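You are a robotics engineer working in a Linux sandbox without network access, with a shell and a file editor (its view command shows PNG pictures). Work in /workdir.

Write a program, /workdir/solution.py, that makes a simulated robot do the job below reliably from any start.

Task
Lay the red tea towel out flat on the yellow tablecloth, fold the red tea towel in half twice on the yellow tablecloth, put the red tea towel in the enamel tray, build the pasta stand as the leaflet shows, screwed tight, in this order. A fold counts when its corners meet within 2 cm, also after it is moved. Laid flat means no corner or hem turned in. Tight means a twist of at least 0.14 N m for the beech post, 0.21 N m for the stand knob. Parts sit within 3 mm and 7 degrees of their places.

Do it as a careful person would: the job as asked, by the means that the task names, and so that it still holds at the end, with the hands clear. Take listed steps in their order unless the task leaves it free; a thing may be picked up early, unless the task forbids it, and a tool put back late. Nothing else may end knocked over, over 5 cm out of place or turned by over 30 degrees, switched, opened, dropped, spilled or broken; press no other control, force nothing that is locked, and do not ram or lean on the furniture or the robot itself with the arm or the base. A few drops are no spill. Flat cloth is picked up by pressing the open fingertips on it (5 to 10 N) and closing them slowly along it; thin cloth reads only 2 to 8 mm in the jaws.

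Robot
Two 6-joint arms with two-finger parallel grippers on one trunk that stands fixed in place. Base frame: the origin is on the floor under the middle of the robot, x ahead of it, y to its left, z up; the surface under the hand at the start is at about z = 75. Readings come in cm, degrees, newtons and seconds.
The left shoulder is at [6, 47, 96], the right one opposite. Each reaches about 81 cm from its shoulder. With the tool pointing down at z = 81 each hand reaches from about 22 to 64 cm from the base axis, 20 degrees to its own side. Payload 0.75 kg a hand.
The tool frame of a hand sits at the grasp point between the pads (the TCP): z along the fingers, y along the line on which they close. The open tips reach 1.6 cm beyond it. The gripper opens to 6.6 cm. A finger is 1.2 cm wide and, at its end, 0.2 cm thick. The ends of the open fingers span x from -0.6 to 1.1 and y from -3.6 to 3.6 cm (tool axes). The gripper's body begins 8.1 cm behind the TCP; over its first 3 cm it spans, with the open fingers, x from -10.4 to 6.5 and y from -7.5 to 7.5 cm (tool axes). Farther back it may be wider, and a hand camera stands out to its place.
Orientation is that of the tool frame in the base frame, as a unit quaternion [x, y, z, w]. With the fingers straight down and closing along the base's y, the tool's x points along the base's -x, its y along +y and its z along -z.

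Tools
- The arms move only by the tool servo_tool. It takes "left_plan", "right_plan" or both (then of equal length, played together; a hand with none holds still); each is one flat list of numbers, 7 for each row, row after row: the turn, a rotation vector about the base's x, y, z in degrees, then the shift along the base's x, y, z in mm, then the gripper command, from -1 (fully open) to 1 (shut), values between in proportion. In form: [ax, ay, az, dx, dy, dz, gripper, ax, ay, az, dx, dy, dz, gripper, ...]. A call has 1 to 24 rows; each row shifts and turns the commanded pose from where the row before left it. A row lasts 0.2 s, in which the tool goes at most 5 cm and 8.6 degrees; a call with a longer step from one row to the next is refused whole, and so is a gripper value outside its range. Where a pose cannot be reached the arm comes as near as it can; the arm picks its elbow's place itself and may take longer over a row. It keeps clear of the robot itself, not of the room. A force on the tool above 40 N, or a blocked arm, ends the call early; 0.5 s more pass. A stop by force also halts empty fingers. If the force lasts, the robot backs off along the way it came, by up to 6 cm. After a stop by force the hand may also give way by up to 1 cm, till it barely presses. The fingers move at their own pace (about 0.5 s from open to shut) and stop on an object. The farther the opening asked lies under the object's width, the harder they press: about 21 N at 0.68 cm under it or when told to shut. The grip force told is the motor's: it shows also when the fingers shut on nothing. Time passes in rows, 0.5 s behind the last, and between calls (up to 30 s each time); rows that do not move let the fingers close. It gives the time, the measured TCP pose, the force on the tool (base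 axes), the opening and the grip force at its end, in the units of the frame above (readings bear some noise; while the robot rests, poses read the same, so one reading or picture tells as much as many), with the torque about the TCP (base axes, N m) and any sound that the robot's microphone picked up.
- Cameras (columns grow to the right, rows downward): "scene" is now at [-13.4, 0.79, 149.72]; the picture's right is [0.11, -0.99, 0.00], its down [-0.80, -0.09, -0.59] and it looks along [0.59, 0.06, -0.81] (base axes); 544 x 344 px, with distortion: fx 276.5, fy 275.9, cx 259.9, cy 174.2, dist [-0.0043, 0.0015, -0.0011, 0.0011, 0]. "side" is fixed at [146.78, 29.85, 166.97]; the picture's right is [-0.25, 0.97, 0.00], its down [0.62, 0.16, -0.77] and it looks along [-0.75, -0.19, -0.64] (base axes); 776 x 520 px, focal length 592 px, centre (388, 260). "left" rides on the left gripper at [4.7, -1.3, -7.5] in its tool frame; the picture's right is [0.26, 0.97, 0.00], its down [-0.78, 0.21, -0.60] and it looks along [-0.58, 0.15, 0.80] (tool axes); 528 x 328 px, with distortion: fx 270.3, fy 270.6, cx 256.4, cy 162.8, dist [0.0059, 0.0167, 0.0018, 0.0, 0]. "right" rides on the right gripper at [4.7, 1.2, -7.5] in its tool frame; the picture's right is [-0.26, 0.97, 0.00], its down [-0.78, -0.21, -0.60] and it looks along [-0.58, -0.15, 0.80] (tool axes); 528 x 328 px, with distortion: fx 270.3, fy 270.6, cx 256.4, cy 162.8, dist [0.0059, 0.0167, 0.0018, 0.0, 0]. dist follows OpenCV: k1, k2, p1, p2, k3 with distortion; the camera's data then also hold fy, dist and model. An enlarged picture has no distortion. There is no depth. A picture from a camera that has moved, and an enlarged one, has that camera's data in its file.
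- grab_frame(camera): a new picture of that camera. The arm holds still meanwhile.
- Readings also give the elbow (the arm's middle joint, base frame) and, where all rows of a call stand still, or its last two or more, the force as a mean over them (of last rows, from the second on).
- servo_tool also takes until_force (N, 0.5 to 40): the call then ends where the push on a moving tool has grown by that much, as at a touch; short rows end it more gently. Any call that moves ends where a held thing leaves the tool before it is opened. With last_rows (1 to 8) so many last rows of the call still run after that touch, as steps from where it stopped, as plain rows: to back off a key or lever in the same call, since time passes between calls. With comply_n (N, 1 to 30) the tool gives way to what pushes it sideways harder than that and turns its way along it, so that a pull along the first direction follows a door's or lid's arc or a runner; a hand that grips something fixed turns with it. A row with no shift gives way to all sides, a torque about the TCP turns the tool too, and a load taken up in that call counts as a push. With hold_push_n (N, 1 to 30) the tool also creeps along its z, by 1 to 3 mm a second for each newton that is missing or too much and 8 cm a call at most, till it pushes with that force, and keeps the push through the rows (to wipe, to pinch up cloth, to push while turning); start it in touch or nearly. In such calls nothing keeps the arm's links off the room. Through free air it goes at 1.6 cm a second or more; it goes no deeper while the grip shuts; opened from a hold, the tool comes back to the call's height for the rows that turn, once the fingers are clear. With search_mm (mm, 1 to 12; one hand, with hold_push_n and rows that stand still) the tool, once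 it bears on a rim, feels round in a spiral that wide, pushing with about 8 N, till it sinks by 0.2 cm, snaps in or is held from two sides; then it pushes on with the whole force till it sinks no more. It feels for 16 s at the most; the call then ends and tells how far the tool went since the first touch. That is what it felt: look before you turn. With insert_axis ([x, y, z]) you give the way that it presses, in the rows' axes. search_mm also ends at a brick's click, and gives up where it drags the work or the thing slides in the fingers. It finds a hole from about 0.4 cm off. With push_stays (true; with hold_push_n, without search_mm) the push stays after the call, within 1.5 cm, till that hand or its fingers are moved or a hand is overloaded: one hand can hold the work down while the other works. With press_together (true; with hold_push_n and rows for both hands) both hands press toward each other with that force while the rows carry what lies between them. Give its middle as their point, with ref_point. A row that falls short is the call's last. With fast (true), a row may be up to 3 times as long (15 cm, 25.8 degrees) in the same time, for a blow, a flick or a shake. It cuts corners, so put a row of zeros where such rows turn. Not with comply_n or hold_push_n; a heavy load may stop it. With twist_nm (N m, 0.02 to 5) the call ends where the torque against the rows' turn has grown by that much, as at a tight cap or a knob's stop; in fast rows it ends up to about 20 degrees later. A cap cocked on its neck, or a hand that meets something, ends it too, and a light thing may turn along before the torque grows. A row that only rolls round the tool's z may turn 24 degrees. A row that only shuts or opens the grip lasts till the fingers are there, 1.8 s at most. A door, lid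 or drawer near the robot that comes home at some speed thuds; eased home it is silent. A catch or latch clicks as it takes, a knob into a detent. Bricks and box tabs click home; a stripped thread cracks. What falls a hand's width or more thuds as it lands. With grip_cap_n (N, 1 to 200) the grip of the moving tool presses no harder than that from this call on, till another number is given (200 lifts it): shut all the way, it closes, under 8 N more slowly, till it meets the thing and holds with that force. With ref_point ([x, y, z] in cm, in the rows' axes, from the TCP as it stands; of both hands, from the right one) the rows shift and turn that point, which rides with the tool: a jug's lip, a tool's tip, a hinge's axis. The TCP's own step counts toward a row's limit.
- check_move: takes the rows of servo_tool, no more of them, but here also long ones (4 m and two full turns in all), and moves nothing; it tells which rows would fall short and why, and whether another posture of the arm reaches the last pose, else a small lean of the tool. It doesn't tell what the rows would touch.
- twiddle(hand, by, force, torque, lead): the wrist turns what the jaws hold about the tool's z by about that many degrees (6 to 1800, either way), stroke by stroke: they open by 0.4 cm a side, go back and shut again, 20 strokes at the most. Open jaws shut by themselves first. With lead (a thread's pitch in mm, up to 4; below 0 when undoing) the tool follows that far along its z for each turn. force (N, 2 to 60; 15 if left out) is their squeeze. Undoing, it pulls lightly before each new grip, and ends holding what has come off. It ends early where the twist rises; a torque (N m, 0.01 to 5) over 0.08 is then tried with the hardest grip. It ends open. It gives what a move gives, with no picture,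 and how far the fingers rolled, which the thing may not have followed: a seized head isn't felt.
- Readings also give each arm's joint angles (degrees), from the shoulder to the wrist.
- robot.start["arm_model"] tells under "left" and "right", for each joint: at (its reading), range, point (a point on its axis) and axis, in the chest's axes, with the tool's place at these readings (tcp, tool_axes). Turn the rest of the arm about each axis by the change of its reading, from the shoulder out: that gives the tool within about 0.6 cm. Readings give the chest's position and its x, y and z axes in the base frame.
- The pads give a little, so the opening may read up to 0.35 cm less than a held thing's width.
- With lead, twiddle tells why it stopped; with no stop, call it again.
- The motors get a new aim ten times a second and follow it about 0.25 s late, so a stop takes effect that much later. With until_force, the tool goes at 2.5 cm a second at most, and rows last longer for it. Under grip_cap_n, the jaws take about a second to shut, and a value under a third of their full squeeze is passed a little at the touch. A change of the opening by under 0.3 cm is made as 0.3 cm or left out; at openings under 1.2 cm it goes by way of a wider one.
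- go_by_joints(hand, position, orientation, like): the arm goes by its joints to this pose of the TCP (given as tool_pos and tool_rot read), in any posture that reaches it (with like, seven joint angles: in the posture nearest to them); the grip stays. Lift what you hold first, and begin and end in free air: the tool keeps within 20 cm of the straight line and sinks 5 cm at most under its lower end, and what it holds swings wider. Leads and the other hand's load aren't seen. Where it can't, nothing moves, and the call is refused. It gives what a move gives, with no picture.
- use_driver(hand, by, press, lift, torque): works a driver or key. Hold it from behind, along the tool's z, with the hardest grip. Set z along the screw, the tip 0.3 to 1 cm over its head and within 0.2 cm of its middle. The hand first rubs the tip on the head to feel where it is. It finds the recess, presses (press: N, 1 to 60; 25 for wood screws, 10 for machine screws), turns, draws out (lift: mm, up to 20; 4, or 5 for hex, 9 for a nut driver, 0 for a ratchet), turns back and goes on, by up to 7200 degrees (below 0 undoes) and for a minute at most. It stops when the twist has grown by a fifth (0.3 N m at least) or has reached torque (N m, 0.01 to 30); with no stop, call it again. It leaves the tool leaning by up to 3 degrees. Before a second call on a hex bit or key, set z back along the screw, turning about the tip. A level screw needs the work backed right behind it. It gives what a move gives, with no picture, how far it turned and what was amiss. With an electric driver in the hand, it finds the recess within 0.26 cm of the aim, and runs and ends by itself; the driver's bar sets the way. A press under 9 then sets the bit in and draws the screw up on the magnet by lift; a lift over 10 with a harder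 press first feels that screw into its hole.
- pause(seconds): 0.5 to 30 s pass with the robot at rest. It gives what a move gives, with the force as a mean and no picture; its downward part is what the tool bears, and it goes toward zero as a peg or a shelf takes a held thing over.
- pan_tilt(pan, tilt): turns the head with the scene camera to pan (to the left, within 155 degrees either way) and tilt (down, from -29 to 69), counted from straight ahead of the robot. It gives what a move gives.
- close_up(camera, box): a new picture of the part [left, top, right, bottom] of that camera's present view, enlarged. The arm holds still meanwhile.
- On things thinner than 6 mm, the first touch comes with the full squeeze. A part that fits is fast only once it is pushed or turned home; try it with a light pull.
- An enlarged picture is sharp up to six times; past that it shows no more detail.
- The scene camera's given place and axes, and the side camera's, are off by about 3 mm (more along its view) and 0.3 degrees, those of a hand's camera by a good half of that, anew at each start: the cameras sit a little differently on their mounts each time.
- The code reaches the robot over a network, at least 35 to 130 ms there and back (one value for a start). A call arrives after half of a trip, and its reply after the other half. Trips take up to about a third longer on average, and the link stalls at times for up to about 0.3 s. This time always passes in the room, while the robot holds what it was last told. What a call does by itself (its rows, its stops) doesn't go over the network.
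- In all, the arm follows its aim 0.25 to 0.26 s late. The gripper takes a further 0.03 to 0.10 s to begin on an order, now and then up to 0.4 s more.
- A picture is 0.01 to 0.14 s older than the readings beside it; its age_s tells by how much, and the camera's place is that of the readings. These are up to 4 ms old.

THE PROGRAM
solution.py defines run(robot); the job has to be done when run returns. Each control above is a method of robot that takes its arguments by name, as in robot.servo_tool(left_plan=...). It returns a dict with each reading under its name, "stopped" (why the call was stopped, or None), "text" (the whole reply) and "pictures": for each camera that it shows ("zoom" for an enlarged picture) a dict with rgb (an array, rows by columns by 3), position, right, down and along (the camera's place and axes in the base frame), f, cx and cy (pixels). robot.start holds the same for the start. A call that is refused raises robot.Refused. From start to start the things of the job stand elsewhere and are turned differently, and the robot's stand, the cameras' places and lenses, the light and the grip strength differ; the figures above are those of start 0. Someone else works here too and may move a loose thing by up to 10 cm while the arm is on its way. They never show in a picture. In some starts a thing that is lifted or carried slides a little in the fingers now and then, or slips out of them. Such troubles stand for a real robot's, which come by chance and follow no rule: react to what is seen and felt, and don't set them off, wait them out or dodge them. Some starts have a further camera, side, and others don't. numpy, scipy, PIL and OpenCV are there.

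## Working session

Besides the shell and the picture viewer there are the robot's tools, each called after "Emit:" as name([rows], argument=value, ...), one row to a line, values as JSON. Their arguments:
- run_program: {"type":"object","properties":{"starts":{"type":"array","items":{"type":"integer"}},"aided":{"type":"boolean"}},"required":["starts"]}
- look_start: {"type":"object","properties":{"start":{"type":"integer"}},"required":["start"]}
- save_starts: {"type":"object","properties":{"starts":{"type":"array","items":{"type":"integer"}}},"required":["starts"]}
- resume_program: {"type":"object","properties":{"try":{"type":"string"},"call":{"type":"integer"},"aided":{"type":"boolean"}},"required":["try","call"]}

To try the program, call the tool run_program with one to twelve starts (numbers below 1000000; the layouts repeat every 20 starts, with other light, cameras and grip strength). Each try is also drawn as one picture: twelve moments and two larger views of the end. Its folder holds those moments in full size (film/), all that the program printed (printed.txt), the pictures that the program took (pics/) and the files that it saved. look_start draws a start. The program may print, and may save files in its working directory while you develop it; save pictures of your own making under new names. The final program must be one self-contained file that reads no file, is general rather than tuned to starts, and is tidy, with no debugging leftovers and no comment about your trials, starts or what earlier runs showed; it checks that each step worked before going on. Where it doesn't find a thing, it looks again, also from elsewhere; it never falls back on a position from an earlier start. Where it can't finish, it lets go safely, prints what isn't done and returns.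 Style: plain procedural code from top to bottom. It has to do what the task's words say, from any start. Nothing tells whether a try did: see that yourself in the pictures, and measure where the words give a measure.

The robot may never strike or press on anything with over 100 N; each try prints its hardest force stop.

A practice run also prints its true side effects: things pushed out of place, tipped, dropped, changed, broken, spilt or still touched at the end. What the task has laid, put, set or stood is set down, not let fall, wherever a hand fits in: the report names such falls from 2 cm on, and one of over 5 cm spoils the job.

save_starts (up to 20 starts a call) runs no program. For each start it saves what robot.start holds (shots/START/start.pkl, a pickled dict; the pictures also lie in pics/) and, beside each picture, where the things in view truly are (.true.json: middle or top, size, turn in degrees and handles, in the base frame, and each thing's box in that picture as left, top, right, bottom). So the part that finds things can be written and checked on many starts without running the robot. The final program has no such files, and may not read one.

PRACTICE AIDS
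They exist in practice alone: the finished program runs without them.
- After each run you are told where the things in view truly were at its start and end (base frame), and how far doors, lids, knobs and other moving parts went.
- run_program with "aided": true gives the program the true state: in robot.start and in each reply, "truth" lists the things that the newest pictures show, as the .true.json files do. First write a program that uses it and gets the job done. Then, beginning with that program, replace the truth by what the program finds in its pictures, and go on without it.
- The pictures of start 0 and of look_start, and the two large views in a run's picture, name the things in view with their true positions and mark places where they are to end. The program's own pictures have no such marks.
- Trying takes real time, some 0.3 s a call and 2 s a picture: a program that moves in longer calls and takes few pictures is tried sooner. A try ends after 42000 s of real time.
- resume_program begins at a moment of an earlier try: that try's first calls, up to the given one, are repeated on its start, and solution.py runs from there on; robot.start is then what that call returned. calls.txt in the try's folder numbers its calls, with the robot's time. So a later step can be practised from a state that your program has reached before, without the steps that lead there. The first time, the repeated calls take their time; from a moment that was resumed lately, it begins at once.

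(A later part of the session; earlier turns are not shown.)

```bash
cd /workdir && cat src/towel.py
```

```text
# ---------------------------------------------------------------- handling the towel

FINGERTIP = vec(0.35, 0, TIP)
INSET = 1.6  # how far from its ends an edge is held
BITE = {1: 4.7, 2: 5.0}
ASKEW = -6
CREASE = 0.5
SQUEEZE = 8  # N; a harder grip snags the cloth


def fingertips(hand, point, height, yaw, tilt=None):
    """The tool pose with the fingertips at that height over point, closing across yaw; the fingers lean only as far as the reach asks.

    With a tilt, the hand is tipped away from the robot by that, or by as much as keeps it clear of the robot.
    """
    point = at_height(point, TABLE + height)
    out = bearing(point - shoulder(hand))
    toward = out + wrap(yaw - out, 180) * (height < 1 or tilt is not None)
    least = 3 * max(height - 38, 0) - 3 * max(21 - apart(point, shoulder(hand)), 0) * (1 < height < 15 and tilt is None)
    tipped = LEVEL if tilt is None else rot((0, np.clip(6 * (26.3 - point[0]), tilt, 32), 0))
    for lean in range(32 if hand == "right" and height < 1 else int(least), 84, 2):
        R = tipped @ rot(lean * heading(toward - 90)) @ tool(yaw)
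        if norm(point - R @ (FINGERTIP + 20 * UP) - shoulder(hand)) < REACH - np.clip(1.7 - height / 12, 1, 1.5):
            break
    return point - R @ FINGERTIP, R


def tips(hand):
    p, R = pose(hand)
    return p + R @ FINGERTIP


def yaw_of(hand):
    return bearing(pose(hand)[1][:, 1]) - 90


def on_table(x, y):
    """A place on the tablecloth, counted from the table's edge and from the board with the stand's parts."""
    return vec(S["edge"] + x, S["board"] + y, TABLE)


def hover(goals, opening):
    """Brings the fingertips to just above the towel, {hand: the pose 0.7 cm over it}, and makes sure that it still lies as last seen."""
    goals = {hand: (p - 0.7 * at_height(R[:, 2], 0), R) for hand, (p, R) in goals.items()}
    travel({hand: (p + 4 * UP, R) for hand, (p, R) in goals.items()}, TABLE + 8, opening=opening)
    need(not vacated(S["towel"]), "the towel has been moved")
    reach(goals, 0.5, 2.0)


def bear(plans, push, **options):
    """Plays rows, {hand: rows}, while the fingertips keep up a push on the cloth."""
    stopped = call("servo_tool", **{hand + "_plan": rows for hand, rows in plans.items()}, hold_push_n=push, insert_axis=[0, 0, -1], **options)["stopped"]
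    hs('bear')
    for hand in plans:
        pushed(hand, -UP)
    return not stopped


def press(slopes, push):
    """Presses the open fingertips on the cloth, and turns each hand till its closing line has its slope, {hand: degrees}."""
    for k in range(4):
        lines = {hand: pose(hand)[1][:, 1] for hand in slopes}
        turns = {hand: turn_onto(y, unit(at_height(y, 0)) + np.radians(slopes[hand]) * UP) for hand, y in lines.items()}
        if k and all(norm(rotvec(turns[hand])) < 0.4 and S["force"][hand][2] > 0.7 * push for hand in slopes):
            break
        bear({hand: row((ORIGIN, LEVEL), (ORIGIN, turn), S["grip"][hand], 8 / max(norm(rotvec(turn)), 8)) + still([S["grip"][hand]] * (2 if k else 4))
              for hand, turn in turns.items()}, push, push_stays=True)


def close_along(drifts, push, gentle, lead):
    """Shuts the pressed fingers slowly, those of the gentle hands with less force; each hand goes along by its drift for each cm that they shut."""
    for _ in range(3):
        start = max(S["opening"][hand] for hand in drifts)
        openings = [start, *np.arange(start - 0.55, 1.2, -0.55), 0]
        plans = {hand: [row((ORIGIN, LEVEL), ((a - max(b, 0.6) + 2 * lead * (a == start)) * drift, LEVEL), max(b, 1.25 * (hand in gentle)))
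                        for a, b in zip(openings, openings[1:])] for hand, drift in drifts.items()}
        if bear({hand: sum(rows, []) + [0.0] * 6 + rows[-1][6:] for hand, rows in plans.items()}, push):
            break
    if gentle:
        bear({hand: still([0] * 3) for hand in gentle}, 1.5, grip_cap_n=SQUEEZE)
    S["grip"].update(dict.fromkeys(drifts, 0))


def unjam(hands):
    """Cloth that stands crosswise keeps the jaws from gripping; it falls in line when they open a little and shut again."""
    for _ in range(2):
        jammed = [hand for hand in hands if S["opening"][hand] > 0.45 + angle(pose(hand)[1][:, 2], -UP) / 120]
        if jammed:
            bear({hand: still([2.2, 0]) for hand in jammed}, 5)


def closing_along(way, point, hand):
    """The yaw at which a hand's jaws close along a way at that point."""
    return bearing(way) + (90 if angle(way, heading(bearing(point - shoulder(hand)) - 60)) < 130 else -90)


def gather(edges, layers=1, gentle=(), bite=5.4):
    """Takes the cloth by its edge, {hand: (point, the way inward)}: one finger pins it that far in, and the other sweeps the edge up to that."""
    goals, slopes, gap = {}, {}, min(OPEN - bite, 1.3)
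    for hand, (point, inward) in edges.items():
        goals[hand] = fingertips(hand, point + (bite - gap) / 2 * inward, 0.7, closing_along(inward, point, max(edges)))
        slopes[hand] = max(0.8 * layers - 0.3, 0) * np.sign(goals[hand][1][:, 1] @ inward)
    hover(goals, bite + gap)
    press(slopes, 7)
    hs("pressed")
    close_along({hand: inward / 2 for hand, (_, inward) in edges.items()}, 7, gentle, 0.8 * (layers > 1))
    need(min(S["opening"][hand] for hand in edges) > 0.15, "a hand did not get hold of the towel")


def rub(points, yaw, tilt=None):
    """Takes the pressed fingertips to their points, {hand: point}."""
    goals = {hand: fingertips(hand, point, 0.7, yaw, tilt) for hand, point in points.items()}
    follow(lines({hand: [(p + (tips(hand)[2] - TABLE - 0.7) * UP, R)] for hand, (p, R) in goals.items()}, 0.9),
           rest=0, hold_push_n=4, insert_axis=[0, 0, -1], push_stays=True)
    for hand in points:
        pushed(hand, -UP)


def stroke(path, turn=0.0):
    """The left hand presses its shut fingertips on the towel and slides it along the path, turning with it."""
    yaws = bearing(path[0] - shoulder("left")) + turn * np.linspace(-0.5, 0.5, len(path))
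    hover({"left": fingertips("left", path[0], 0.7, yaws[0])}, 0)
    bear({"left": still([0] * 5)}, 4, push_stays=True)
    for point, yaw in [*zip(path[1:], yaws[1:]), (path[-1], yaws[-1])]:
        if apart(point, tips("left")) > 0.7:
            rub({"left": point}, yaw)
            hs('stroked')
    rise(["left"], TABLE + 5, rest=0)


def let_go(*hands, width=5.0):
    S["grip"].update(dict.fromkeys(hands, width))
    call("servo_tool", **{hand + "_plan": still([width]) for hand in hands}, grip_cap_n=200)


def aside(*hands):
    """Takes hands just out of the scene camera's view of the towel."""
    spots = dict(left=(vec(25, 13, -3), tool(25)), right=(vec(20, 35, -3), tool(70)))
    goals = {hand: (shoulder(hand) + p, R) for hand, (p, R) in spots.items() if hand in hands and norm(shoulder(hand) + p - pose(hand)[0]) > 3}
    if goals:
        travel(goals, TABLE + 9, 4.7)


def let_down():
    """Sets down on the table what the hands may still hold of the towel, and takes them aside."""
    heights = {hand: tips(hand)[2] - TABLE for hand in HANDS if S["grip"][hand] == 0 and S["opening"][hand] > 0.08}
    if max(heights.values(), default=0) > 4.5:
        aside(*(hand for hand in HANDS if hand not in heights))
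        by = (on_table(8, 11) - tips(max(heights))) * (max(heights.values()) > 12)
        carry({hand: [fingertips(hand, tips(hand) + by, h, yaw_of(hand)) for h in (height, 3)] for hand, height in heights.items()}, 3)
    if heights:
        let_go(*heights)
    aside(*HANDS)


def see_table():
    return look("scene", box_corners((20, 68), (4, 62), (TABLE,)))


def vacated(outline):
    """Whether bare tablecloth now shows within the outline of a thing."""
    bare = table_map(see_table(), outline[0, 2])["bare"]
    within = cv2.erode(filled(cells(outline), bare).astype(np.uint8), disc(0.6))
    log('vacated', within[bare].sum() * CELL ** 2)
    return within[bare].sum() * CELL ** 2 > 12


def towel_in(pic):
    """The towel's outline and middle, its corners counter-clockwise from the near right one, and the most that is missing of their tips."""
    shown = table_map(pic)["towel"].astype(np.uint8)
    outline = S["towel"] = places(largest(shown))
    need(len(outline) > 100, "the towel is not to be seen")
    corners = places(four_corners(cells(outline)))
    corners, cut = sharp_corners(outline, np.roll(corners, -np.argmin(corners[:, 0] + corners[:, 1]), 0))
    middle = places(cv2.minMaxLoc(cv2.distanceTransform(shown, cv2.DIST_L2, 3))[3][::-1])
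    tw('seen', corners)
    return dict(pic=pic, outline=outline, middle=middle, corners=corners, cut=cut)


def see_towel():
    let_down()
    return towel_in(see_table())


def see_tray():
    let_down()
    tray = tray_in(see_table())
    if not tray:
        park()
        tray = tray_in(look("scene", box_corners((20, 75), (25, 76), (TABLE,))))
    log('tray', tray)
    need(tray, "the tray is not to be seen")
    return tray


def area_in(outline):
    return cv2.contourArea(outline[:, :2].astype(np.float32))


def same_place(tray, other, within):
    return apart(tray[0], other[0]) < within and abs(wrap(tray[1] - other[1], 180)) < 5 * within


def move_tray(goal):
    """Slides and turns the tray by its outer wall to the goal, and notes where it first stood."""
    tray = see_tray()
    if not same_place(tray, goal, 2):
        steps = zip(*(np.linspace(a, b, 7) for a, b in zip(tray, goal)))
        (p, R), *path = [(at_height(middle + heading(yaw + 90) * TRAY[1] / 2, TABLE + RIM + 0.3), tool(yaw)) for middle, yaw in steps]
        travel({"left": (p + 4 * UP, R)}, TABLE + 10, opening=3.4)
        need(not vacated(rectangle(tray[0] + RIM * UP, tray[1], TRAY)), "the tray has been moved")
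        reach({"left": (p, R)}, step=1.5)
        S.setdefault("home", tray)
        grip("left", 0)
        carry({"left": path}, 1.2)
        let_go("left", width=3)
        need(same_place(see_tray(), goal, 2), "the tray did not come along")


def both(steps, step=2.5, exact=False, tilt=None, **options):
    """Both hands carry the towel; each step gives the places of the right and the left fingertips."""
    paths = {hand: [fingertips(hand, pair[k], pair[k][2] - TABLE, bearing(pair[1] - pair[0]) + S["twist"][hand], tilt) for pair in steps]
             for k, hand in enumerate(("right", "left"))}
    need(carry(paths, step, **options), "the towel slipped from a hand")
    for _ in range(2 * exact):
        hs('  exact?')
        paths = {hand: path[-1:] for hand, path in paths.items() if norm(pose(hand)[0] - path[-1][0]) > 0.4}
        need(not paths or carry(paths, 1.0), "the towel slipped from a hand")


def both_tips():
    return np.array([tips("right"), tips("left")])


def raised(pair, x, height):
    """Two places on the table, moved ahead by x and lifted to height; either may differ between the two."""
    return np.c_[pair[:, 0] + x, pair[:, 1], np.zeros(2) + TABLE + height]


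def take_edge(towel, bite, layers=1, rolled=False):
    """Both hands gather the near edge at its ends, the left of which may be rolled in, and lift it."""
    corners = towel["corners"]
    v = unit(corners[3] - corners[0])
    u = np.cross(v, UP)
    ahead, beside = (towel["outline"] - corners[0]) @ u, (towel["outline"] - corners[0]) @ v
    right = corners[0] + (INSET + beside[(abs(ahead - bite) < 1) & (beside < 4)].max(initial=0)) * v
    gather(dict(right=(right, u), left=(corners[3] - (INSET + 0.6 * rolled) * v, u)), layers, HANDS[:rolled], bite)
    unjam(HANDS[rolled:])
    hs('pinched')
    S["twist"] = {hand: wrap(yaw_of(hand) - bearing(tips("left") - tips("right"))) for hand in HANDS}
    held, back = both_tips(), min(both_tips()[:, 0].min() - S["edge"] - 0.5, 7)
    both([raised(held, -0.5, 1.5)], 1.2, rest=0)
    both([raised(held, -back / 2, 4.5), raised(held, -back, 6)], 1.2, True)


def level_pair(x, y, span):
    return np.array([on_table(x, y), on_table(x, y + span)])


def spread(most):
    """Moves the left hand away from the right one till that feels the pull of the edge between them; returns the span at which it is just taut."""
    way, slack, pull = unit(at_height(tips("left") - tips("right"), 0)), S["force"]["right"], 0
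    while apart(tips("left"), tips("right")) < most and pull < 2:
        need(not shift("left", 1.0 * way)["stopped"] and min(S["opening"].values()) > 0.08, "the towel slipped from a hand")
        pull = max((S["force"]["right"] - slack) @ way, 0)
        hs('spread')
    return apart(tips("left"), tips("right")) - pull / 8 + 0.1


# ---------------------------------------------------------------- laying flat and folding

FLING = ((10, 0.8, 37.5), (20, 1.6, 37.5), (25, 2, 37.2), (25, 2, 34.5), (22, 2, 27), (18, 2, 20), (13, 2, 14), (9, 2, 9), (5, 1.5, 5.5), (1.5, 1.5, 4), (-2, 1.5, 3.8))
TURN = ((27.4, 28), (33.5, 25.3), (37.3, 21), (37.5, 16))


def is_flat(towel):
    short = np.tile(TOWEL, 2) - sides_of(towel["corners"])
    log('flat?', short, towel["cut"], area_in(towel["outline"]) / np.prod(TOWEL))
    return towel["cut"] < 0.9 and short.max() < 2.2 and area_in(towel["outline"]) > 0.9 * np.prod(TOWEL)


def lies_along(towel):
    """Whether the towel lies at about its full length, with a short edge toward the robot."""
    corners = towel["corners"]
    return (sides_of(corners) > (29.5, 0, 25, 11)).all() and abs(bearing(corners[1] - corners[0])) < 45


def tip_of(towel, way):
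    """The point of the towel that lies farthest that way, and the way inward from it."""
    outline = towel["outline"]
    tip = outline[np.argmax(outline @ way)]
    return tip, unit(outline[abs(np.linalg.norm(outline - tip, axis=1) - 5) < 1].mean(0) - tip)


def draw_out(by):
    """Lifts the towel by what the left hand holds and lays it down trailing, that far off its usual place; returns the tip that hung lowest."""
    held, yaw, start = tips("left"), yaw_of("left"), on_table(-1.5, 8) + by
    up = [(held, 3, yaw), (0.7 * held + 0.3 * start, 25, yaw), (0.2 * held + 0.8 * start, 46, 90), (start, 46, 90)]
    for way in (up, [(start + run * heading(8), 46 - 0.9 * run, 100) for run in (23, 47)]):
        need(carry({"left": [fingertips("left", *at) for at in way]}, rest=4), "the towel slipped from the hand")
    hs('rope')
    return tip_of(towel_in(see_table()), heading(190))


def take_diagonal(towel):
    """Gets two opposite corners out of a heap: what hangs lowest is a corner, and what hangs lowest from a corner is the opposite one."""
    way, by, goal = heading(np.random.uniform(-60, 20)), ORIGIN, on_table(4, 2)
    gather(dict(left=(towel["middle"] - 2.4 * way, way)), 0, HANDS, 5.7)
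    for k in range(7):
        tip, inward = draw_out(by)
        if k == 0 or apart(tip, tips("left")) < 36 + 4 * (S["opening"]["left"] > 0.33):
            gather(dict(left=tip_of(see_towel(), heading(190 + 35 * (-1) ** k))), 1, HANDS)
            by = ORIGIN
        elif apart(tip, goal) > 3:
            by = by + goal - tip
        else:
            return gather(dict(right=(tip, heading(np.clip(bearing(inward), -10, 12)))), 1, HANDS)
< truncated lines 320-332 >
....5, 2.5, span), x, height) for span, x, height in ((39, 0, 25), (39, 9, 14), (33, 17, 6))])
    let_go("left")
    aside("left")
    gather(dict(left=tip_of(towel_in(see_table()), heading(215))), 1, HANDS)
    hs('pinched')
    need(carry({"left": [fingertips("left", tips("left") + vec(4, 3, 0), 8, 100)]}), "the towel slipped from the hand")


def fling_out():
    """Hangs the towel by the edge that the hands hold and swings it out onto the tablecloth, so that this edge falls over the table's."""
    pair = level_pair(3.7, 3, min(apart(*both_tips()), 20))
    both([raised(pair, 8, 14), raised(pair, 8, 28), raised(pair, 0, 37.5)], 3.5)
    pair[1] = pair[0] + vec(-1, spread(TOWEL[1] - 3.5), 0)
    both([raised(pair, 0, 37.5)], 1.5)
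    call("pause", seconds=1.0)
    hs('hang'); tw('hang', None, 0)
    both([raised(pair + vec(0, y, 0), x, height) for x, y, height in FLING], 14.5, fast=True)
    let_go(*HANDS)
    attempt(draw_up, TOWEL[0])


def draw_on(corners, by):
    """Draws the towel away from the robot by the middle of its far edge."""
    start = corners[1:3].mean(0) - 1.5 * np.cross(unit(corners[2] - corners[1]), UP)
    stroke([start, start + np.clip(by, 2, 12) * heading(0)])


def draw_up(length):
    """Draws the towel's near edge up over the table's edge, which turns out hems and corners."""
    corners = see_towel()["corners"]
    draw_on(corners, S["edge"] + 2.5 + length * unit(corners[2] - corners[1])[1] - corners[1:3, 0].min())


def inside_corner(corners, k):
    return corners[k] + 2 * (unit(corners[k - 1] - corners[k]) + unit(corners[k - 3] - corners[k]))


def bring_near():
    """Slides the towel till both hands can take its near edge, and returns what is seen of it then."""
    goal = on_table(3.2, 2.6)
    for _ in range(5):
        towel = see_towel()
        corners = towel["corners"]
        if corners[::3, 0].min() < goal[0] - 1.9:
            draw_on(corners, goal[0] + 1 - corners[::3, 0].min())
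        elif apart(corners[0], shoulder("right")) > apart(goal, shoulder("right")) + 1.5 or corners[0, 1] < goal[1] - 1.6:
            stroke(inside_corner(corners, 0) + np.array([ORIGIN, goal - corners[0]]), -np.clip(bearing(corners[1] - corners[0]), -35, 35))
        else:
            return towel
    raise Failed("the towel is not where both hands reach it")


def lay_flat():
    """Shakes the towel out by its near edge; if that is not free, or three such shakes have not helped, by two corners."""
    towel = see_towel()
    if not (lies_along(towel) and is_flat(towel)):
        S["shakes"] = (S.get("shakes", 0) + 1) % 4 * lies_along(towel)
        if S["shakes"]:
            take_edge(bring_near(), 5.4, rolled=True)
        else:
            take_corners(towel)
        fling_out()
        towel = see_towel()
        need(lies_along(towel) and is_flat(towel), "the towel does not lie flat")
    checkpoint('flat')
    return towel


def slide(corners, goal, turn):
    """Strokes the towel till its far right corner is at goal; the fingers press where that also turns it by about that much."""
    middle, best = corners.mean(0), (np.inf, None)
    inner = np.array([inside_corner(corners, k) for k in range(4)])
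    for start in np.linspace(np.linspace(inner[0], inner[1], 17), np.linspace(inner[3], inner[2], 17), 25).reshape(-1, 3):
        end, arm = goal + rot(turn * UP) @ (start - corners[1]), start - middle
        off = np.radians(wrap(bearing(end - start) - bearing(arm)))
        turned = off - 2 * np.arctan(np.tan(off / 2) * np.exp(-norm(end - start) * norm(arm) / (norm(arm) ** 2 + (0.29 * apart(*corners[::2])) ** 2)))
        ahead = ((corners - start) @ unit(end - start)).max()
        cost = abs(np.degrees(turned) - turn) + 0.7 * max(ahead - 12, 0) + 0.05 * ahead + max(apart(start, shoulder("left")) - 55, 0)
        if end[0] > S["edge"] + 2.2 and cost < best[0]:
            best = cost, [start, end]
    log("slide", turn, best[0], *np.ravel(best[1] or [])[[0, 1, 3, 4]])
    need(best[1], "the towel cannot be slid into place")
    stroke(best[1], np.clip(turn, -35, 35))


def push_out(length):
    """Slides the towel out over the table's edge, a little askew, till the right hand reaches its far edge; returns what is seen of it then."""
    for _ in range(6):
        towel = see_towel()
        corners = towel["corners"]
        yaw = bearing(corners[2] - corners[1]) - 90
        centre = shoulder("right") + 2.3 * heading(yaw) + 11 * heading(yaw + 90)
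        goal = on_table(0, 0.9)
        goal[0] = min(centre[0] + np.sqrt(max((REACH - 2.3) ** 2 - (goal[1] - centre[1]) ** 2, 0)), S["edge"] + 0.7 * length)
        lying = (goal[0] - S["edge"] + (corners[2, 0] - corners[1, 0]) / 2) / heading(yaw)[0]
        log('out', yaw, goal, lying / length, apart(corners[1], centre))
        if abs(yaw + 3) > 9 or corners[1, 0] > goal[0] + (17 if lying > 0.46 * length else 5):
            slide(corners, on_table(np.clip(corners[1, 0] - S["edge"] - 11, 0.78 * length, length + 2), 0.9), ASKEW - yaw)
        elif corners[1, 0] > goal[0] + 5:
            slide(corners, goal - vec(0.3, 0.7, 0), np.clip(ASKEW - yaw, -4, 0))
        elif apart(corners[1], centre) > REACH - 1.3 or corners[1, 1] < S["board"]:
            stroke(inside_corner(corners, 1) + np.array([ORIGIN, goal - corners[1]]))
        else:
            return towel
    raise Failed("the towel is not where both hands reach it")


def sides_at(towel, back):
    """Where the towel's right and left side are, that far from its far edge."""
    corners, outline = towel["corners"], towel["outline"]
    v = unit(corners[2] - corners[1])
    across = outline[abs((outline - corners[1]) @ np.cross(UP, v) - back) < 1]
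    right = (across - corners[1:3].mean(0)) @ v < 0
    need(right.any() and not right.all(), "the towel's sides are not to be seen")
    return np.array([across[right].mean(0), across[~right].mean(0)])


def take_far_edge(towel, length, layers):
    """Both hands gather the far edge at its ends and draw the near end up onto the table by it; returns the span between them."""
    corners = towel["corners"]
    v = unit(corners[2] - corners[1])
    inward = np.cross(UP, v)
    pair = corners[1] + np.outer((sides_at(towel, 3) - corners[1]) @ v + vec(INSET, -2 * INSET), v)
    for point in pair:
        point += inward * (((towel["outline"] - point) @ inward)[abs((towel["outline"] - point) @ v) < 0.7].min() - 0.1)
    log('planned', pair[:, :2].ravel())
    gather(dict(right=(pair[0], inward), left=(pair[1], inward)), layers, bite=BITE[layers])
    hs('shut')
    unjam(HANDS)
    hs('pinched'); tw('pinched'); log('lean', angle(pose('right')[1][:, 2], -UP))
    S["twist"] = dict.fromkeys(HANDS, 0)
    span = min(apart(*pair), (tips("left") - tips("right")) @ v + 0.3)
    pair = level_pair(0, INSET + 1.2, span)
    both([raised(both_tips(), 0.5, 1.5), raised(both_tips(), 2, 5), raised(pair, 0.85 * length - 1.8, 0.2 * length + 5.4)], 1.2, True)
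    both([raised(pair, length / 2 + 6, 0.32 * length)], 1.2)
    S['span'] = span; checkpoint('drawn%d' % layers)
    return span


def near_corners():
    """The corners of the end that trails from the hands."""
    outline = towel_in(see_table())["outline"]
    return np.array([outline[outline @ way < (outline @ way).min() + 0.15].mean(0) - 0.2 * way for way in (heading(40), heading(-45))])


def lower_half(pair):
    """How far the towel's near edge and its crease lie ahead of two places, or None."""
    m, v = table_map(see_table()), unit(pair[1] - pair[0])
    u, beside = np.cross(v, UP), np.arange(-2, apart(*pair) + 3, 0.3)
    found = []
    for ahead, beyond in ((np.arange(4, -7, -0.1), ~m["towel"]), (np.arange(8, 25, 0.1), m["bare"])):
        grid = cells(pair[0] + beside[:, None, None] * v + ahead[:, None] * u)[..., ::-1]
        towel, beyond = (sample(mask.astype(np.float32), grid) > 0.5 for mask in (m["towel"], beyond))
        rows, steps = np.nonzero(towel[:, :-18] & towel[:, 10:-8] & ~towel[:, 11:-7] & beyond[:, 14:-4] & beyond[:, 18:])
        if len(rows) < 12:
            return None
        line = least_squares(lambda c: np.polyval(c, beside[rows]) - ahead[steps + 10], (0, 0), loss="soft_l1", f_scale=0.2).x
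        found.append(np.polyval(line, (0, apart(*pair))))
    return found


def swing_over(span, length, aside_by, tilt):
    """Carries the edge that the hands hold over the end that trails from them, anew with a wider or narrower swing till the crease is at half the length."""
    near = near_corners()
    hs('drawn'); tw('drawn'); errs('drawn'); log('near', near[:, :2].ravel(), 'span', span)
    v = unit(near[1] - near[0])
    pair, u = near[1] - np.outer(2 * INSET + aside_by + vec(span, 0), v), np.cross(v, UP)
    radii = np.full(2, length / 2 - 6)
    for _ in range(3):
        arc = [(length / 2 - radii * heading(a)[0], np.maximum((radii - 0.8) * heading(a)[1], 1.6)) for a in (85, 62, 40, 20, 0)]
        both([raised(pair + np.outer(along, u), 0, height) for along, height in arc], 1.2, True, tilt)
        edge, crease = lower_half(pair) or (np.zeros(2), length / 2 - CREASE)
        pair = pair + np.outer(edge, u)
        excess = crease + CREASE - edge - length / 2
        log('SWING', radii, 'edge', edge, 'excess', excess, 'along', (both_tips() - pair) @ u)
        if (abs(excess) < (0.7, 0.45)).all():
            break
        radii = np.clip(length / 2 - (both_tips() - pair) @ u + np.where(excess > 0, 1.7, 1.3) * excess, length / 2 - 9, length / 2 - 2)
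    hs('low'); tw('low')
    let_go(*HANDS, width=3.2)


def turn_out_hem(length):
    """The edge that was held lies rolled up; it unrolls when both hands slide the folded towel out over the table's edge and back."""
    for _ in range(4):
        towel = see_towel()
        errs('released'); checkpoint('released')
        corners, sides = towel["corners"], sides_at(towel, 3.5)
        pair = sides + np.outer((2.3, -0.13 * apart(*sides)), unit(sides[1] - sides[0]))
        if apart(pair[0], shoulder("right")) < REACH + 10.8:
            break
        stroke(inside_corner(corners, 0) + np.array([ORIGIN, on_table(0.8, 1.2) - corners[0]]))
    hover({hand: fingertips(hand, point, 0.7, 90) for hand, point in zip(("right", "left"), pair)}, 0)
    bear({hand: still([0] * 5) for hand in HANDS}, 4, push_stays=True)
    errs('pressed')
    for x in (1.3, min(length - 1, 14.5)):
        rub(dict(zip(("right", "left"), level_pair(x, 3.8, apart(*pair) + 0.7))), 90, 0)
        hs('slid'); tw('slid')
    rise(HANDS, TABLE + 5, rest=0)


def measures(towel, *size):
    """The towel, which has to have that length and width."""
    log('sides', sides_of(towel["corners"]), towel["cut"], area_in(towel["outline"]) / np.prod(size)); errs('now')
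    need(abs(sides_of(towel["corners"]) - np.tile(size, 2)).max() < 2.5, "the towel does not lie evenly")
    return towel


def smooth_out(start, way):
    """One finger pins the towel at start, while the other irons its layers that way."""
    p, R = fingertips("left", start, 1.5, closing_along(way, start, "left"), 0)
    travel({"left": (p, R)}, TABLE + 7, 2.5, opening=1.3)
    press({"left": 2 * np.sign(R[:, 1] @ way)}, 5)
    hs('iron'); errs('PINNED')
    S["grip"]["left"] = 6.1
    bear({"left": sum((row((ORIGIN, LEVEL), (0.3 * way, LEVEL), opening) for opening in np.linspace(1.9, 6.1, 8)), [])}, 5)
    hs('ironed'); errs('IRONED')
    rise(["left"], TABLE + 8, rest=0)


def fold_once():
    """Lays the towel's far half over its near one."""
    length, width = TOWEL
    measures(see_towel(), length, width)
    swing_over(take_far_edge(push_out(length), length, 1) - 0.4, length, 1.1, -20)
    turn_out_hem(length / 2)


def fold_again():
    """Folds the doubled towel in half; the outer layer has the longer way round the crease."""
    length, width = TOWEL[1], TOWEL[0] / 2
    measures(see_towel(), length, width)
    swing_over(take_far_edge(push_out(length), length, 2), length, -0.5, 9)
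    turn_out_hem(length / 2)


def turn_round():
    """Drags the once folded towel round by the left end of its crease, till its right side faces the robot."""
    corners = measures(see_towel(), TOWEL[0] / 2, TOWEL[1])["corners"]
    stroke([inside_corner(corners, 2), *(on_table(*at) for at in TURN)], -60)


def line_up_tray():
    """Brings the tray end on to the open side of the folded towel."""
    corners = measures(see_towel(), TOWEL[1] / 2, TOWEL[0] / 2)["corners"]
    middle = corners[2:].mean(0) + (TRAY[0] / 2 + 4.5) * heading(85)
    middle[0] = max(middle[0], S["edge"] + TRAY[1] / 2 + 3)
    move_tray((middle, bearing(corners.mean(0) - middle)))


def draw_into_tray():
    """Gathers all four layers close to their corners, where they cannot slide apart, and draws the towel in over the rim."""
    corners, (middle, yaw) = see_towel()["corners"], see_tray()
    out, ahead = np.cross(unit(corners[3] - corners[2]), UP), -heading(yaw)
    gather({"left": (corners[3] + 5 * unit(corners[2] - corners[3]), -out)}, 4, bite=5.6)
    hs('pinched')
    unjam(["left"])
    hs('pinched'); tw('gathered')
    start, held = tips("left"), yaw_of("left")
    middle, turned = middle + 1.3 * np.cross(UP, ahead), held + wrap(bearing(ahead) - bearing(out))
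    up = [(start + 0.5 * out, 2, held), (start, 7, held), (start, 11, held)]
    over = [(middle + by * ahead, height, turned) for by, height in ((-11, 11), (-3, 10.5), (1, 7), (4.5, 2.4))]
    for path in (up, over):
        need(carry({"left": [fingertips("left", *at) for at in path]}, 1.2), "the towel slipped from the hand")
        hs('carried'); tw('carried')
    let_go("left", width=3.5)
    shift("left", 1.5 * ahead + UP, rest=0)
    rise(["left"], TABLE + 8); errs('DROPPED'); tw('dropped')
    move("left", *fingertips("left", middle + 7.5 * ahead + 3 * np.cross(UP, ahead), 6, turned), opening=0, rest=0)
    shift("left", -4.3 * UP, step=1.0, rest=0)
    bear({"left": still([0] * 4)}, 3)
    hs('pat'); tw('pat')
    middle, yaw = see_tray()
    outline = places(largest(table_map(see_table(), TABLE + 1)["towel"]))
    tw('in'); errs('IN'); sz('in', middle, 13); log(abs((outline - middle) @ rot(yaw * UP)).max(0))
    need(len(outline) and (abs((outline - middle) @ rot(yaw * UP))[:, :2] < vec(*TRAY) / 2 + 1).all(), "the towel is not in the tray")


def fold_and_stow():
    attempt(lay_flat, tries=8)
    attempt(fold_once)
    checkpoint('fold1')
    attempt(turn_round)
    attempt(fold_again)
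    checkpoint('fold2')
    attempt(line_up_tray)
    attempt(draw_into_tray)


def tidy_towel():
    """Slides the tray aside to make room for the towel's steps, and back after them."""
    let_down()
    S["edge"], S["board"] = free_area(table_map(see_table(), TABLE))
    log('edge', S["edge"], S["board"])
    attempt(move_tray, (on_table(24, TOWEL[1] + 10.7 + TRAY[1] / 2), 0))
    try:
        attempt(fold_and_stow, tries=2)
    finally:
        if "home" in S:
            attempt(move_tray, S["home"])
    checkpoint('towel')
```

```bash
cd /workdir && cat src/core.py
```

```text
import cv2
import numpy as np
from scipy import fft
from scipy.optimize import least_squares
from scipy.spatial import ConvexHull
from scipy.spatial.transform import Rotation

# Lengths are in cm and angles in degrees, in the base frame as the scene camera sees it.
HANDS = ("left", "right")
JOINTS = [0, 1, 3, 4, 5, 6]
UP = np.array([0.0, 0.0, 1.0])
ORIGIN = np.zeros(3)
LEVEL = np.eye(3)
TABLE = 75.0
OPEN = 6.6
TIP = 1.6
REACH = 59.5  # from the shoulder to the wrist
PLAY = np.array([0.13, 1.05, 0.36, 0.1, 0.14, 0.12])  # how far each joint trails its aim by friction
SAG = np.array([0, 1.0, 0, 0, 0, 0])  # how far each joint hangs under its aim
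STIFFNESS = np.array([3.0, 10.0, 10.0, 0.7, 2.0, 0.7])  # of the joints, in N cm per square degree

S = {}  # what is known of the robot and the things


class Failed(Exception):
    """A step could not be done."""


def need(done, what):
    if not done:
        raise Failed(what)


def attempt(step, *args, tries=3):
    """Does a step, and begins it again if it fails."""
    for _ in range(tries - 1):
        try:
            return step(*args)
        except Failed as problem:
            print(f"Trying again: {problem}.")
            log('AGAIN', problem)
    return step(*args)


# ---------------------------------------------------------------- geometry

def vec(*a):
    return np.array(a, float)


def unit(v):
    v = np.asarray(v, float)
    return v / (np.linalg.norm(v, axis=-1, keepdims=True) + 1e-12)


def norm(v):
    return float(np.linalg.norm(v))


def rot(v):
    """Rotation matrix of a rotation vector."""
    return cv2.Rodrigues(np.radians(np.asarray(v, float)))[0]


def rotvec(R):
    return Rotation.from_matrix(R).as_rotvec(degrees=True)


def turn_onto(a, b):
    """The smallest rotation that takes the direction a to b."""
    normal = np.cross(unit(a), unit(b))
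    return rot(unit(normal) * angle(a, b))


def angle(a, b):
    return float(np.degrees(np.arccos(np.clip(unit(a) @ unit(b), -1, 1))))


def heading(yaw):
    return vec(np.cos(np.radians(yaw)), np.sin(np.radians(yaw)), 0)


def bearing(v):
    return float(np.degrees(np.arctan2(v[1], v[0])))


def wrap(a, period=360):
    return (a + period / 2) % period - period / 2


def at_height(p, z):
    return vec(p[0], p[1], z)


def apart(a, b):
    """Level distance."""
    return float(np.hypot(a[0] - b[0], a[1] - b[1]))


def tool(yaw, lean=0.0):
    """Fingers down, the hand camera looking toward yaw, the fingers leaning that way by lean."""
    return rot(yaw * UP) @ rot((0, -lean, 0)) @ np.diag([-1.0, 1.0, -1.0])


# ---------------------------------------------------------------- arm model

def forward(hand, q):
    """Tool position, tool axes and Jacobian at the joint angles q, as the motors tell them."""
    m = S["model"][hand]
    R, t = LEVEL, ORIGIN
    axes, points = [], []
    for a, c, d in zip(m["axis"], m["point"], q - m["at"]):
        axes.append(R @ a)
        points.append(R @ c + t)
        turn = rot(a * d)
        R, t = R @ turn, t + R @ (c - turn @ c)
    p, axes = R @ m["tcp"] + t, np.array(axes)
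    return p, R @ m["axes"], np.vstack([np.radians(np.cross(axes, p - np.array(points))).T, axes.T])


def actual(hand, q, errors=None):
    """The same for the real arm: errors holds its joint offsets, its base's shift and tilt, and its sag."""
    e = S["errors"][hand] if errors is None else errors
    upper, fore, wrist = np.sin(np.radians([q[1] + 11, q[1] + q[2], q[1] + q[2] + q[4]]))
    p, R, J = forward(hand, q + e[:6] + vec(0, e[11] * (upper + fore - 1.4) / 2, e[12] * (fore - 1), 0, e[13] * wrist, 0))
    tilt = rot((e[9], e[10], 0))
    return tilt @ (p - shoulder(hand)) + shoulder(hand) + e[6:9], tilt @ R, J


def shoulder(hand):
    return S["model"][hand]["point"][1]


def inverse(hand, p, R, q, model=actual, stiff=0.3):
    """Joint angles near q for a tool pose, and whether they reach it."""
    low, high = S["model"][hand]["range"].T
    weight = vec(1, 1, 1, stiff, stiff, stiff)
    q = np.array(q, float)
    for _ in range(40):
        p0, R0, J = model(hand, q)
        e = np.r_[p - p0, rotvec(R @ R0.T)] * weight
        if norm(e) < 0.002:
            break
        J = J * weight[:, None]
        step = np.linalg.solve(J.T @ J + 1e-4 * np.eye(6), J.T @ e)
        q = np.clip(q + step * min(1, 20 / (abs(step).max() + 1e-9)), low + 3, high - 3)
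    return q, norm(e) < 0.05


def posture(hand, p, R):
    """Joint angles with the elbow up and the wrist bent down for a tool pose, or None."""
    m = S["model"][hand]
    way = bearing(p - 20 * R[:, 2] - shoulder(hand))
    base = m["at"][0] + wrap(way - bearing(m["point"][4] - shoulder(hand))) * np.sign(m["axis"][0][2])
    seeds = [vec(base, 25, 70, 0, 70, roll) for roll in range(-150, 151, 30)]
    q, reached = inverse(hand, p, R, min(seeds, key=lambda s: norm(rotvec(forward(hand, s)[1] @ R.T))))
    return q if reached and q[2] > 24 and q[4] > 12 and abs(q[3]) < 110 else None


def setup(robot):
    start = robot.start
    S.clear()
    S.update(robot=robot, model={}, errors={}, mount={}, lens={}, q={}, slack={}, grip={}, opening={}, force={}, sights={}, held={},
             built=[], filled=[], strays=set())
    origin, axes = vec(*start["chest position"]), np.array(start["chest axes"], float).T
    for hand in HANDS:
        m = start["arm_model"][hand]
        S["model"][hand] = dict(
            at=vec(*m["at"])[JOINTS], range=np.array(m["range"])[JOINTS],
            point=np.array(m["point"])[JOINTS] @ axes.T + origin, axis=unit(np.array(m["axis"])[JOINTS] @ axes.T),
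            tcp=axes @ m["tcp"] + origin, axes=Rotation.from_matrix(axes @ np.array(m["tool_axes"]).T).as_matrix())
        S["errors"][hand], S["slack"][hand], S["sights"][hand] = np.zeros(14), np.zeros(6), []
        S["grip"][hand] = start[hand + "_opening"]
    note(start)
    S["aim"] = {hand: forward(hand, S["q"][hand])[1] for hand in HANDS}


def note(reply):
    """Keeps the readings of a reply; the joint angles are sharpened by the finer tool readings."""
    for hand in HANDS:
        if hand + "_tool_pos" in reply:
            q = vec(*reply[hand + "_joint angles"])[JOINTS]
            p, R, J = forward(hand, q)
            e = np.r_[reply[hand + "_tool_pos"] - p, rotvec(Rotation.from_quat(reply[hand + "_tool_rot"]).as_matrix() @ R.T)]
            weight = vec(5, 5, 5, 1, 1, 1)
            J = J * weight[:, None]
            S["q"][hand] = q + np.linalg.solve(J.T @ J + np.eye(6), J.T @ (e * weight))
            S["opening"][hand] = reply[hand + "_opening"]
            S["force"][hand] = vec(*reply.get(hand + "_mean force", reply[hand + "_contact_force"]))
            S["reply"] = reply
    return reply


def track(reply, args):
    """Follows how the tools are told to stand; a stop sets the aim of both arms to where they are."""
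    for hand in HANDS:
        for turn in np.reshape(args.get(hand + "_plan", []), (-1, 7))[:, :3]:
            S["aim"][hand] = rot(turn) @ S["aim"][hand]
        if reply.get("stopped"):
            S["aim"][hand], S["slack"][hand] = forward(hand, S["q"][hand])[1], np.zeros(6)
    return reply


def call(name, **args):
    return track(note(getattr(S["robot"], name)(**args)), args)


def pose(hand):
    return actual(hand, S["q"][hand])[:2]


# ---------------------------------------------------------------- moving

def row(a, b, opening, share=1.0):
    """A row of servo_tool that goes that share of the way from the aim a to the aim b."""
    turn, shift = rotvec(b[1] @ a[1].T), 10 * (b[0] - a[0])
    return [float(v) for v in (*turn * share, *shift * share, np.clip(1 - 2 * opening / OPEN, -1, 1))]


def still(openings):
    """Rows in which only the fingers move."""
    return sum((row((ORIGIN, LEVEL), (ORIGIN, LEVEL), opening) for opening in openings), [])


def go_to(hand, q):
    """Takes the arm to these joint angles by its joints; after this it is known exactly how the tool is aimed."""
    p, R, _ = forward(hand, q - SAG)
    call("go_by_joints", hand=hand, position=p.tolist(), orientation=Rotation.from_matrix(R).as_quat().tolist(), like=np.insert(q, 2, 0).tolist())
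    S["aim"][hand], S["slack"][hand] = R, np.zeros(6)


def follow(ways, openings=None, rest=1, free=True, **options):
    """Takes the arms along ways, {hand: [joint angles, ...]}, in step, leading each joint by its friction.

    With free false, what an arm falls short of its way is remembered as the push that it keeps up.
    """
    S["grip"].update(openings or {})
    targets, runs, plans, size = {}, {}, {hand: [] for hand in ways}, 3 if options.get("fast") else 1
    for hand, way in ways.items():
        q, slack, run = S["q"][hand], S["slack"][hand], np.zeros(6)
        targets[hand] = [q + slack]
        for k, step in enumerate(way):
            slack = np.clip(np.clip(slack, -PLAY, PLAY) + PLAY * (step - q) / 0.03, -PLAY, PLAY)
            targets[hand] += [q + slack] * (k == 0) + [step + slack]
            q, run = step, run * (run * (step - q) >= 0) + step - q
        runs[hand] = run
    aims = {hand: [forward(hand, q) for q in qs] for hand, qs in targets.items()}
    if all(abs(qs[1] - qs[0]).max() < 0.5 for qs in targets.values()):
        aims = {hand: poses[:1] + poses[2:] for hand, poses in aims.items()}
    for k in range(1, min(map(len, aims.values()))):
        whole = [row(poses[k - 1], poses[k], 0) for poses in aims.values()]
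        n = int(max(max(norm(r[:3]) / 8.4, norm(r[3:6]) / 49) for r in whole) / size) + 1
        for hand, poses in aims.items():
            plans[hand] += row(poses[k - 1], poses[k], S["grip"][hand], 1 / n) * n
    plans = {hand + "_plan": rows + still([S["grip"][hand]] * rest) for hand, rows in plans.items()}
    for first in range(0, min(map(len, plans.values())), 24 * 7):
        reply = call("servo_tool", **{name: rows[first:first + 24 * 7] for name, rows in plans.items()}, **options)
        if reply["stopped"]:
            break
    for hand, run in runs.items():
        slack = targets[hand][-1] - S["q"][hand]
        followed = (abs(run) > 0.7) | ((S["q"][hand] - ways[hand][-1] + run) * np.sign(run) > 0.1) & (abs(run) > 0.03)
        if not reply["stopped"]:
            S["slack"][hand] = np.where(followed, PLAY * np.sign(run), np.clip(slack, -PLAY, PLAY)) if free else slack
        if S["q"][hand][2] < 17:  # a straight elbow might go on to bend the wrong way
            log('STRAIGHT', hand, S["q"][hand], ways[hand][-1])
            go_to(hand, ways[hand][-1] + max(32 - ways[hand][-1][2], 0) * vec(0, -0.5, 1, 0, -0.5, 0))
    return reply


def lines(paths, step=3.0):
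    """Joint angles along straight lines from where the tools are through their poses, {hand: [(p, R), ...]}, in step."""
    paths = {hand: [pose(hand), *poses] for hand, poses in paths.items()}
    ways = {hand: [S["q"][hand]] for hand in paths}
    for leg in range(1, min(map(len, paths.values()))):
        legs = {hand: (*path[leg - 1], path[leg][0] - path[leg - 1][0], rotvec(path[leg][1] @ path[leg - 1][1].T)) for hand, path in paths.items()}
        n = int(max(max(norm(by) / step, norm(turn) / min(max(7.5, 1.6 * step), 4 * step)) for _, _, by, turn in legs.values())) + 1
        for hand, (p, R, by, turn) in legs.items():
            for k in range(1, n + 1):
                q, reached = inverse(hand, p + by * k / n, rot(turn * k / n) @ R, ways[hand][-1])
                if not reached and norm(actual(hand, q)[0] - p - by * k / n) > 0.7:
                    raise Failed(f"the {hand} arm does not reach {np.round(p + by).tolist()}")
                ways[hand].append(q)
    return {hand: way[1:] for hand, way in ways.items()}


def carry(paths, step=2.5, least=0.08, **options):
    """Takes what the hands hold along their paths, and tells whether they still hold it."""
    ways = lines(paths, step)
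    for _ in range(4):
        stopped = follow(ways, **options)["stopped"]
        if not stopped or min(S["opening"][hand] for hand in ways) < least:
            break
        done = int(np.argmin(sum(np.linalg.norm(np.array(way) - S["q"][hand], axis=1) for hand, way in ways.items())))
        ways = {hand: way[min(done + 1, len(way) - 1):] for hand, way in ways.items()}
    return min(S["opening"][hand] for hand in ways) >= least


def straight(hand, poses, step=3.0):
    return lines({hand: poses}, step)[hand]


def move(hand, p, R=None, step=3.0, opening=None, **options):
    R = pose(hand)[1] if R is None else R
    return follow({hand: straight(hand, [(np.array(p, float), R)], step)}, None if opening is None else {hand: opening}, **options)


def shift(hand, by, **options):
    return move(hand, pose(hand)[0] + by, **options)


def drawn_in(hand, p, R, spare=1.0):
    """The point p, drawn level toward the shoulder as far as it takes to reach it."""
    arm = p - 20 * R[:, 2] - shoulder(hand)
    room = np.sqrt((REACH - spare) ** 2 - arm[2] ** 2)
    return p - at_height(arm, 0) * max(0, 1 - room / apart(arm, ORIGIN))


def column(hand, q, height, step):
    """Joint angles that take the tool straight up from where it is at q to height."""
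    p, R, _ = actual(hand, q)
    way = [q]
    for z in np.linspace(p[2], height, int(max(height - p[2], 0) / step + 0.9) + 1)[1:]:
        way.append(inverse(hand, drawn_in(hand, at_height(p, z), R), R, way[-1])[0])
    return way


def route(hand, p, R, height, step):
    """Joint angles that take the tool up to height, across by the joints, and down to the pose."""
    goal = posture(hand, np.array(p, float), R)
    if goal is None:
        raise Failed(f"the {hand} arm does not reach {np.round(p).tolist()}")
    way, down = column(hand, S["q"][hand], height, step), column(hand, goal, height, step)[::-1]
    q0, a, b = way[-1], actual(hand, way[-1])[0], actual(hand, down[0])[0]
    n = int(max(1.2 * norm(b - a) / step, abs(down[0] - q0).max() / (2 * step))) + 1
    for k in range(1, n + 1):
        q = q0 + (down[0] - q0) * k / n
        here, axes, _ = actual(hand, q)
        way.append(inverse(hand, at_height(here, max(here[2], a[2] + (b[2] - a[2]) * k / n)), axes, q)[0])
    return way[1:] + down[1:]


def together(ways, openings=None, **options):
    """Follows ways of unequal length."""
    n = max(map(len, ways.values()))
    return follow({hand: way + way[-1:] * (n - len(way)) for hand, way in ways.items()}, openings, **options)


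def travel(goals, height=0.0, step=4.5, opening=None, **options):
    """Takes the tools through free air, at height or above, to their poses, {hand: (p, R)}."""
    openings = None if opening is None else dict.fromkeys(goals, opening)
    reply = together({hand: route(hand, p, R, height, step) for hand, (p, R) in goals.items()}, openings, **options)
    need(not reply["stopped"], "an arm was stopped on its way")


def rise(hands, height, step=4.0, **options):
    return together({hand: column(hand, S["q"][hand], height, step) for hand in hands}, **options)


def settle(hand, p, R, within=0.06, point=ORIGIN, tries=6, along=ORIGIN):
    """Brings the tool, and most exactly its point (tool axes), to the pose against the joints' friction; errors along matter less."""
    scale = LEVEL - 0.75 * np.outer(along, along)
    for _ in range(tries):
        here, axes, J = actual(hand, S["q"][hand])
        off, turned = p + R @ point - here - axes @ point, rotvec(R @ axes.T)
        if norm(scale @ off) < within and norm(turned) < 0.6 + 3 * within:
            return True
        if norm(off) > 0.8 or norm(turned) > 2:
            move(hand, p, R, step=0.8)
            continue
        J = np.vstack([scale @ (J[:3] + np.radians(np.cross(J[3:].T, axes @ point)).T), 0.06 * J[3:]])
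        wanted, best = np.r_[scale @ off, 0.06 * turned], None
        for choice in range(1, 64):
            used = np.array([choice >> j & 1 for j in range(6)], bool)
            step = np.zeros(6)
            step[used] = np.linalg.lstsq(J[:, used], wanted, rcond=None)[0]
            doubt = 0.04 + np.maximum(0.14 - abs(step), 0) + 0.08 * abs(np.sign(step) * PLAY - S["slack"][hand])
            cost = norm(J @ step - wanted) ** 2 + norm(doubt * used * np.linalg.norm(J, axis=0)) ** 2
            if best is None or cost < best[0]:
                best = cost, step
        follow({hand: [S["q"][hand] + best[1]]})
    return False


def reach(goals, within=0.4, step=3.0, **options):
    """Moves straight to the poses, {hand: (p, R)}, and moves on if the soft joints leave a tool short of its pose."""
    for _ in range(3):
        reply = follow(lines({hand: [goal] for hand, goal in goals.items()}, step), **options)
        goals = {hand: goal for hand, goal in goals.items() if norm(pose(hand)[0] - goal[0]) > within}
        if reply["stopped"] or not goals:
            break
    return reply


def pushed(hand, way):
    """Notes that the joints are loaded by a push of the tool along way."""
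    torque = actual(hand, S["q"][hand])[2][:3].T @ unit(way)
    S["slack"][hand] = PLAY * np.clip(torque / 0.1, -1, 1)


def bias(hand, push):
    """Takes the lead out of the joints and sets their aims so that the tool pushes with that force where it is."""
    q = S["q"][hand]
    aim = q + actual(hand, q)[2][:3].T @ push / STIFFNESS
    rows = row(forward(hand, q + S["slack"][hand]), forward(hand, aim), S["grip"][hand])
    if not call("servo_tool", **{hand + "_plan": rows})["stopped"]:
        S["slack"][hand] = aim - S["q"][hand]


def grip(hand, opening, **options):
    """Moves only the fingers, and returns the opening that they reach."""
    S["grip"][hand] = opening
    call("servo_tool", **{hand + "_plan": still([opening] * 2)}, **options)
    return S["opening"][hand]
```

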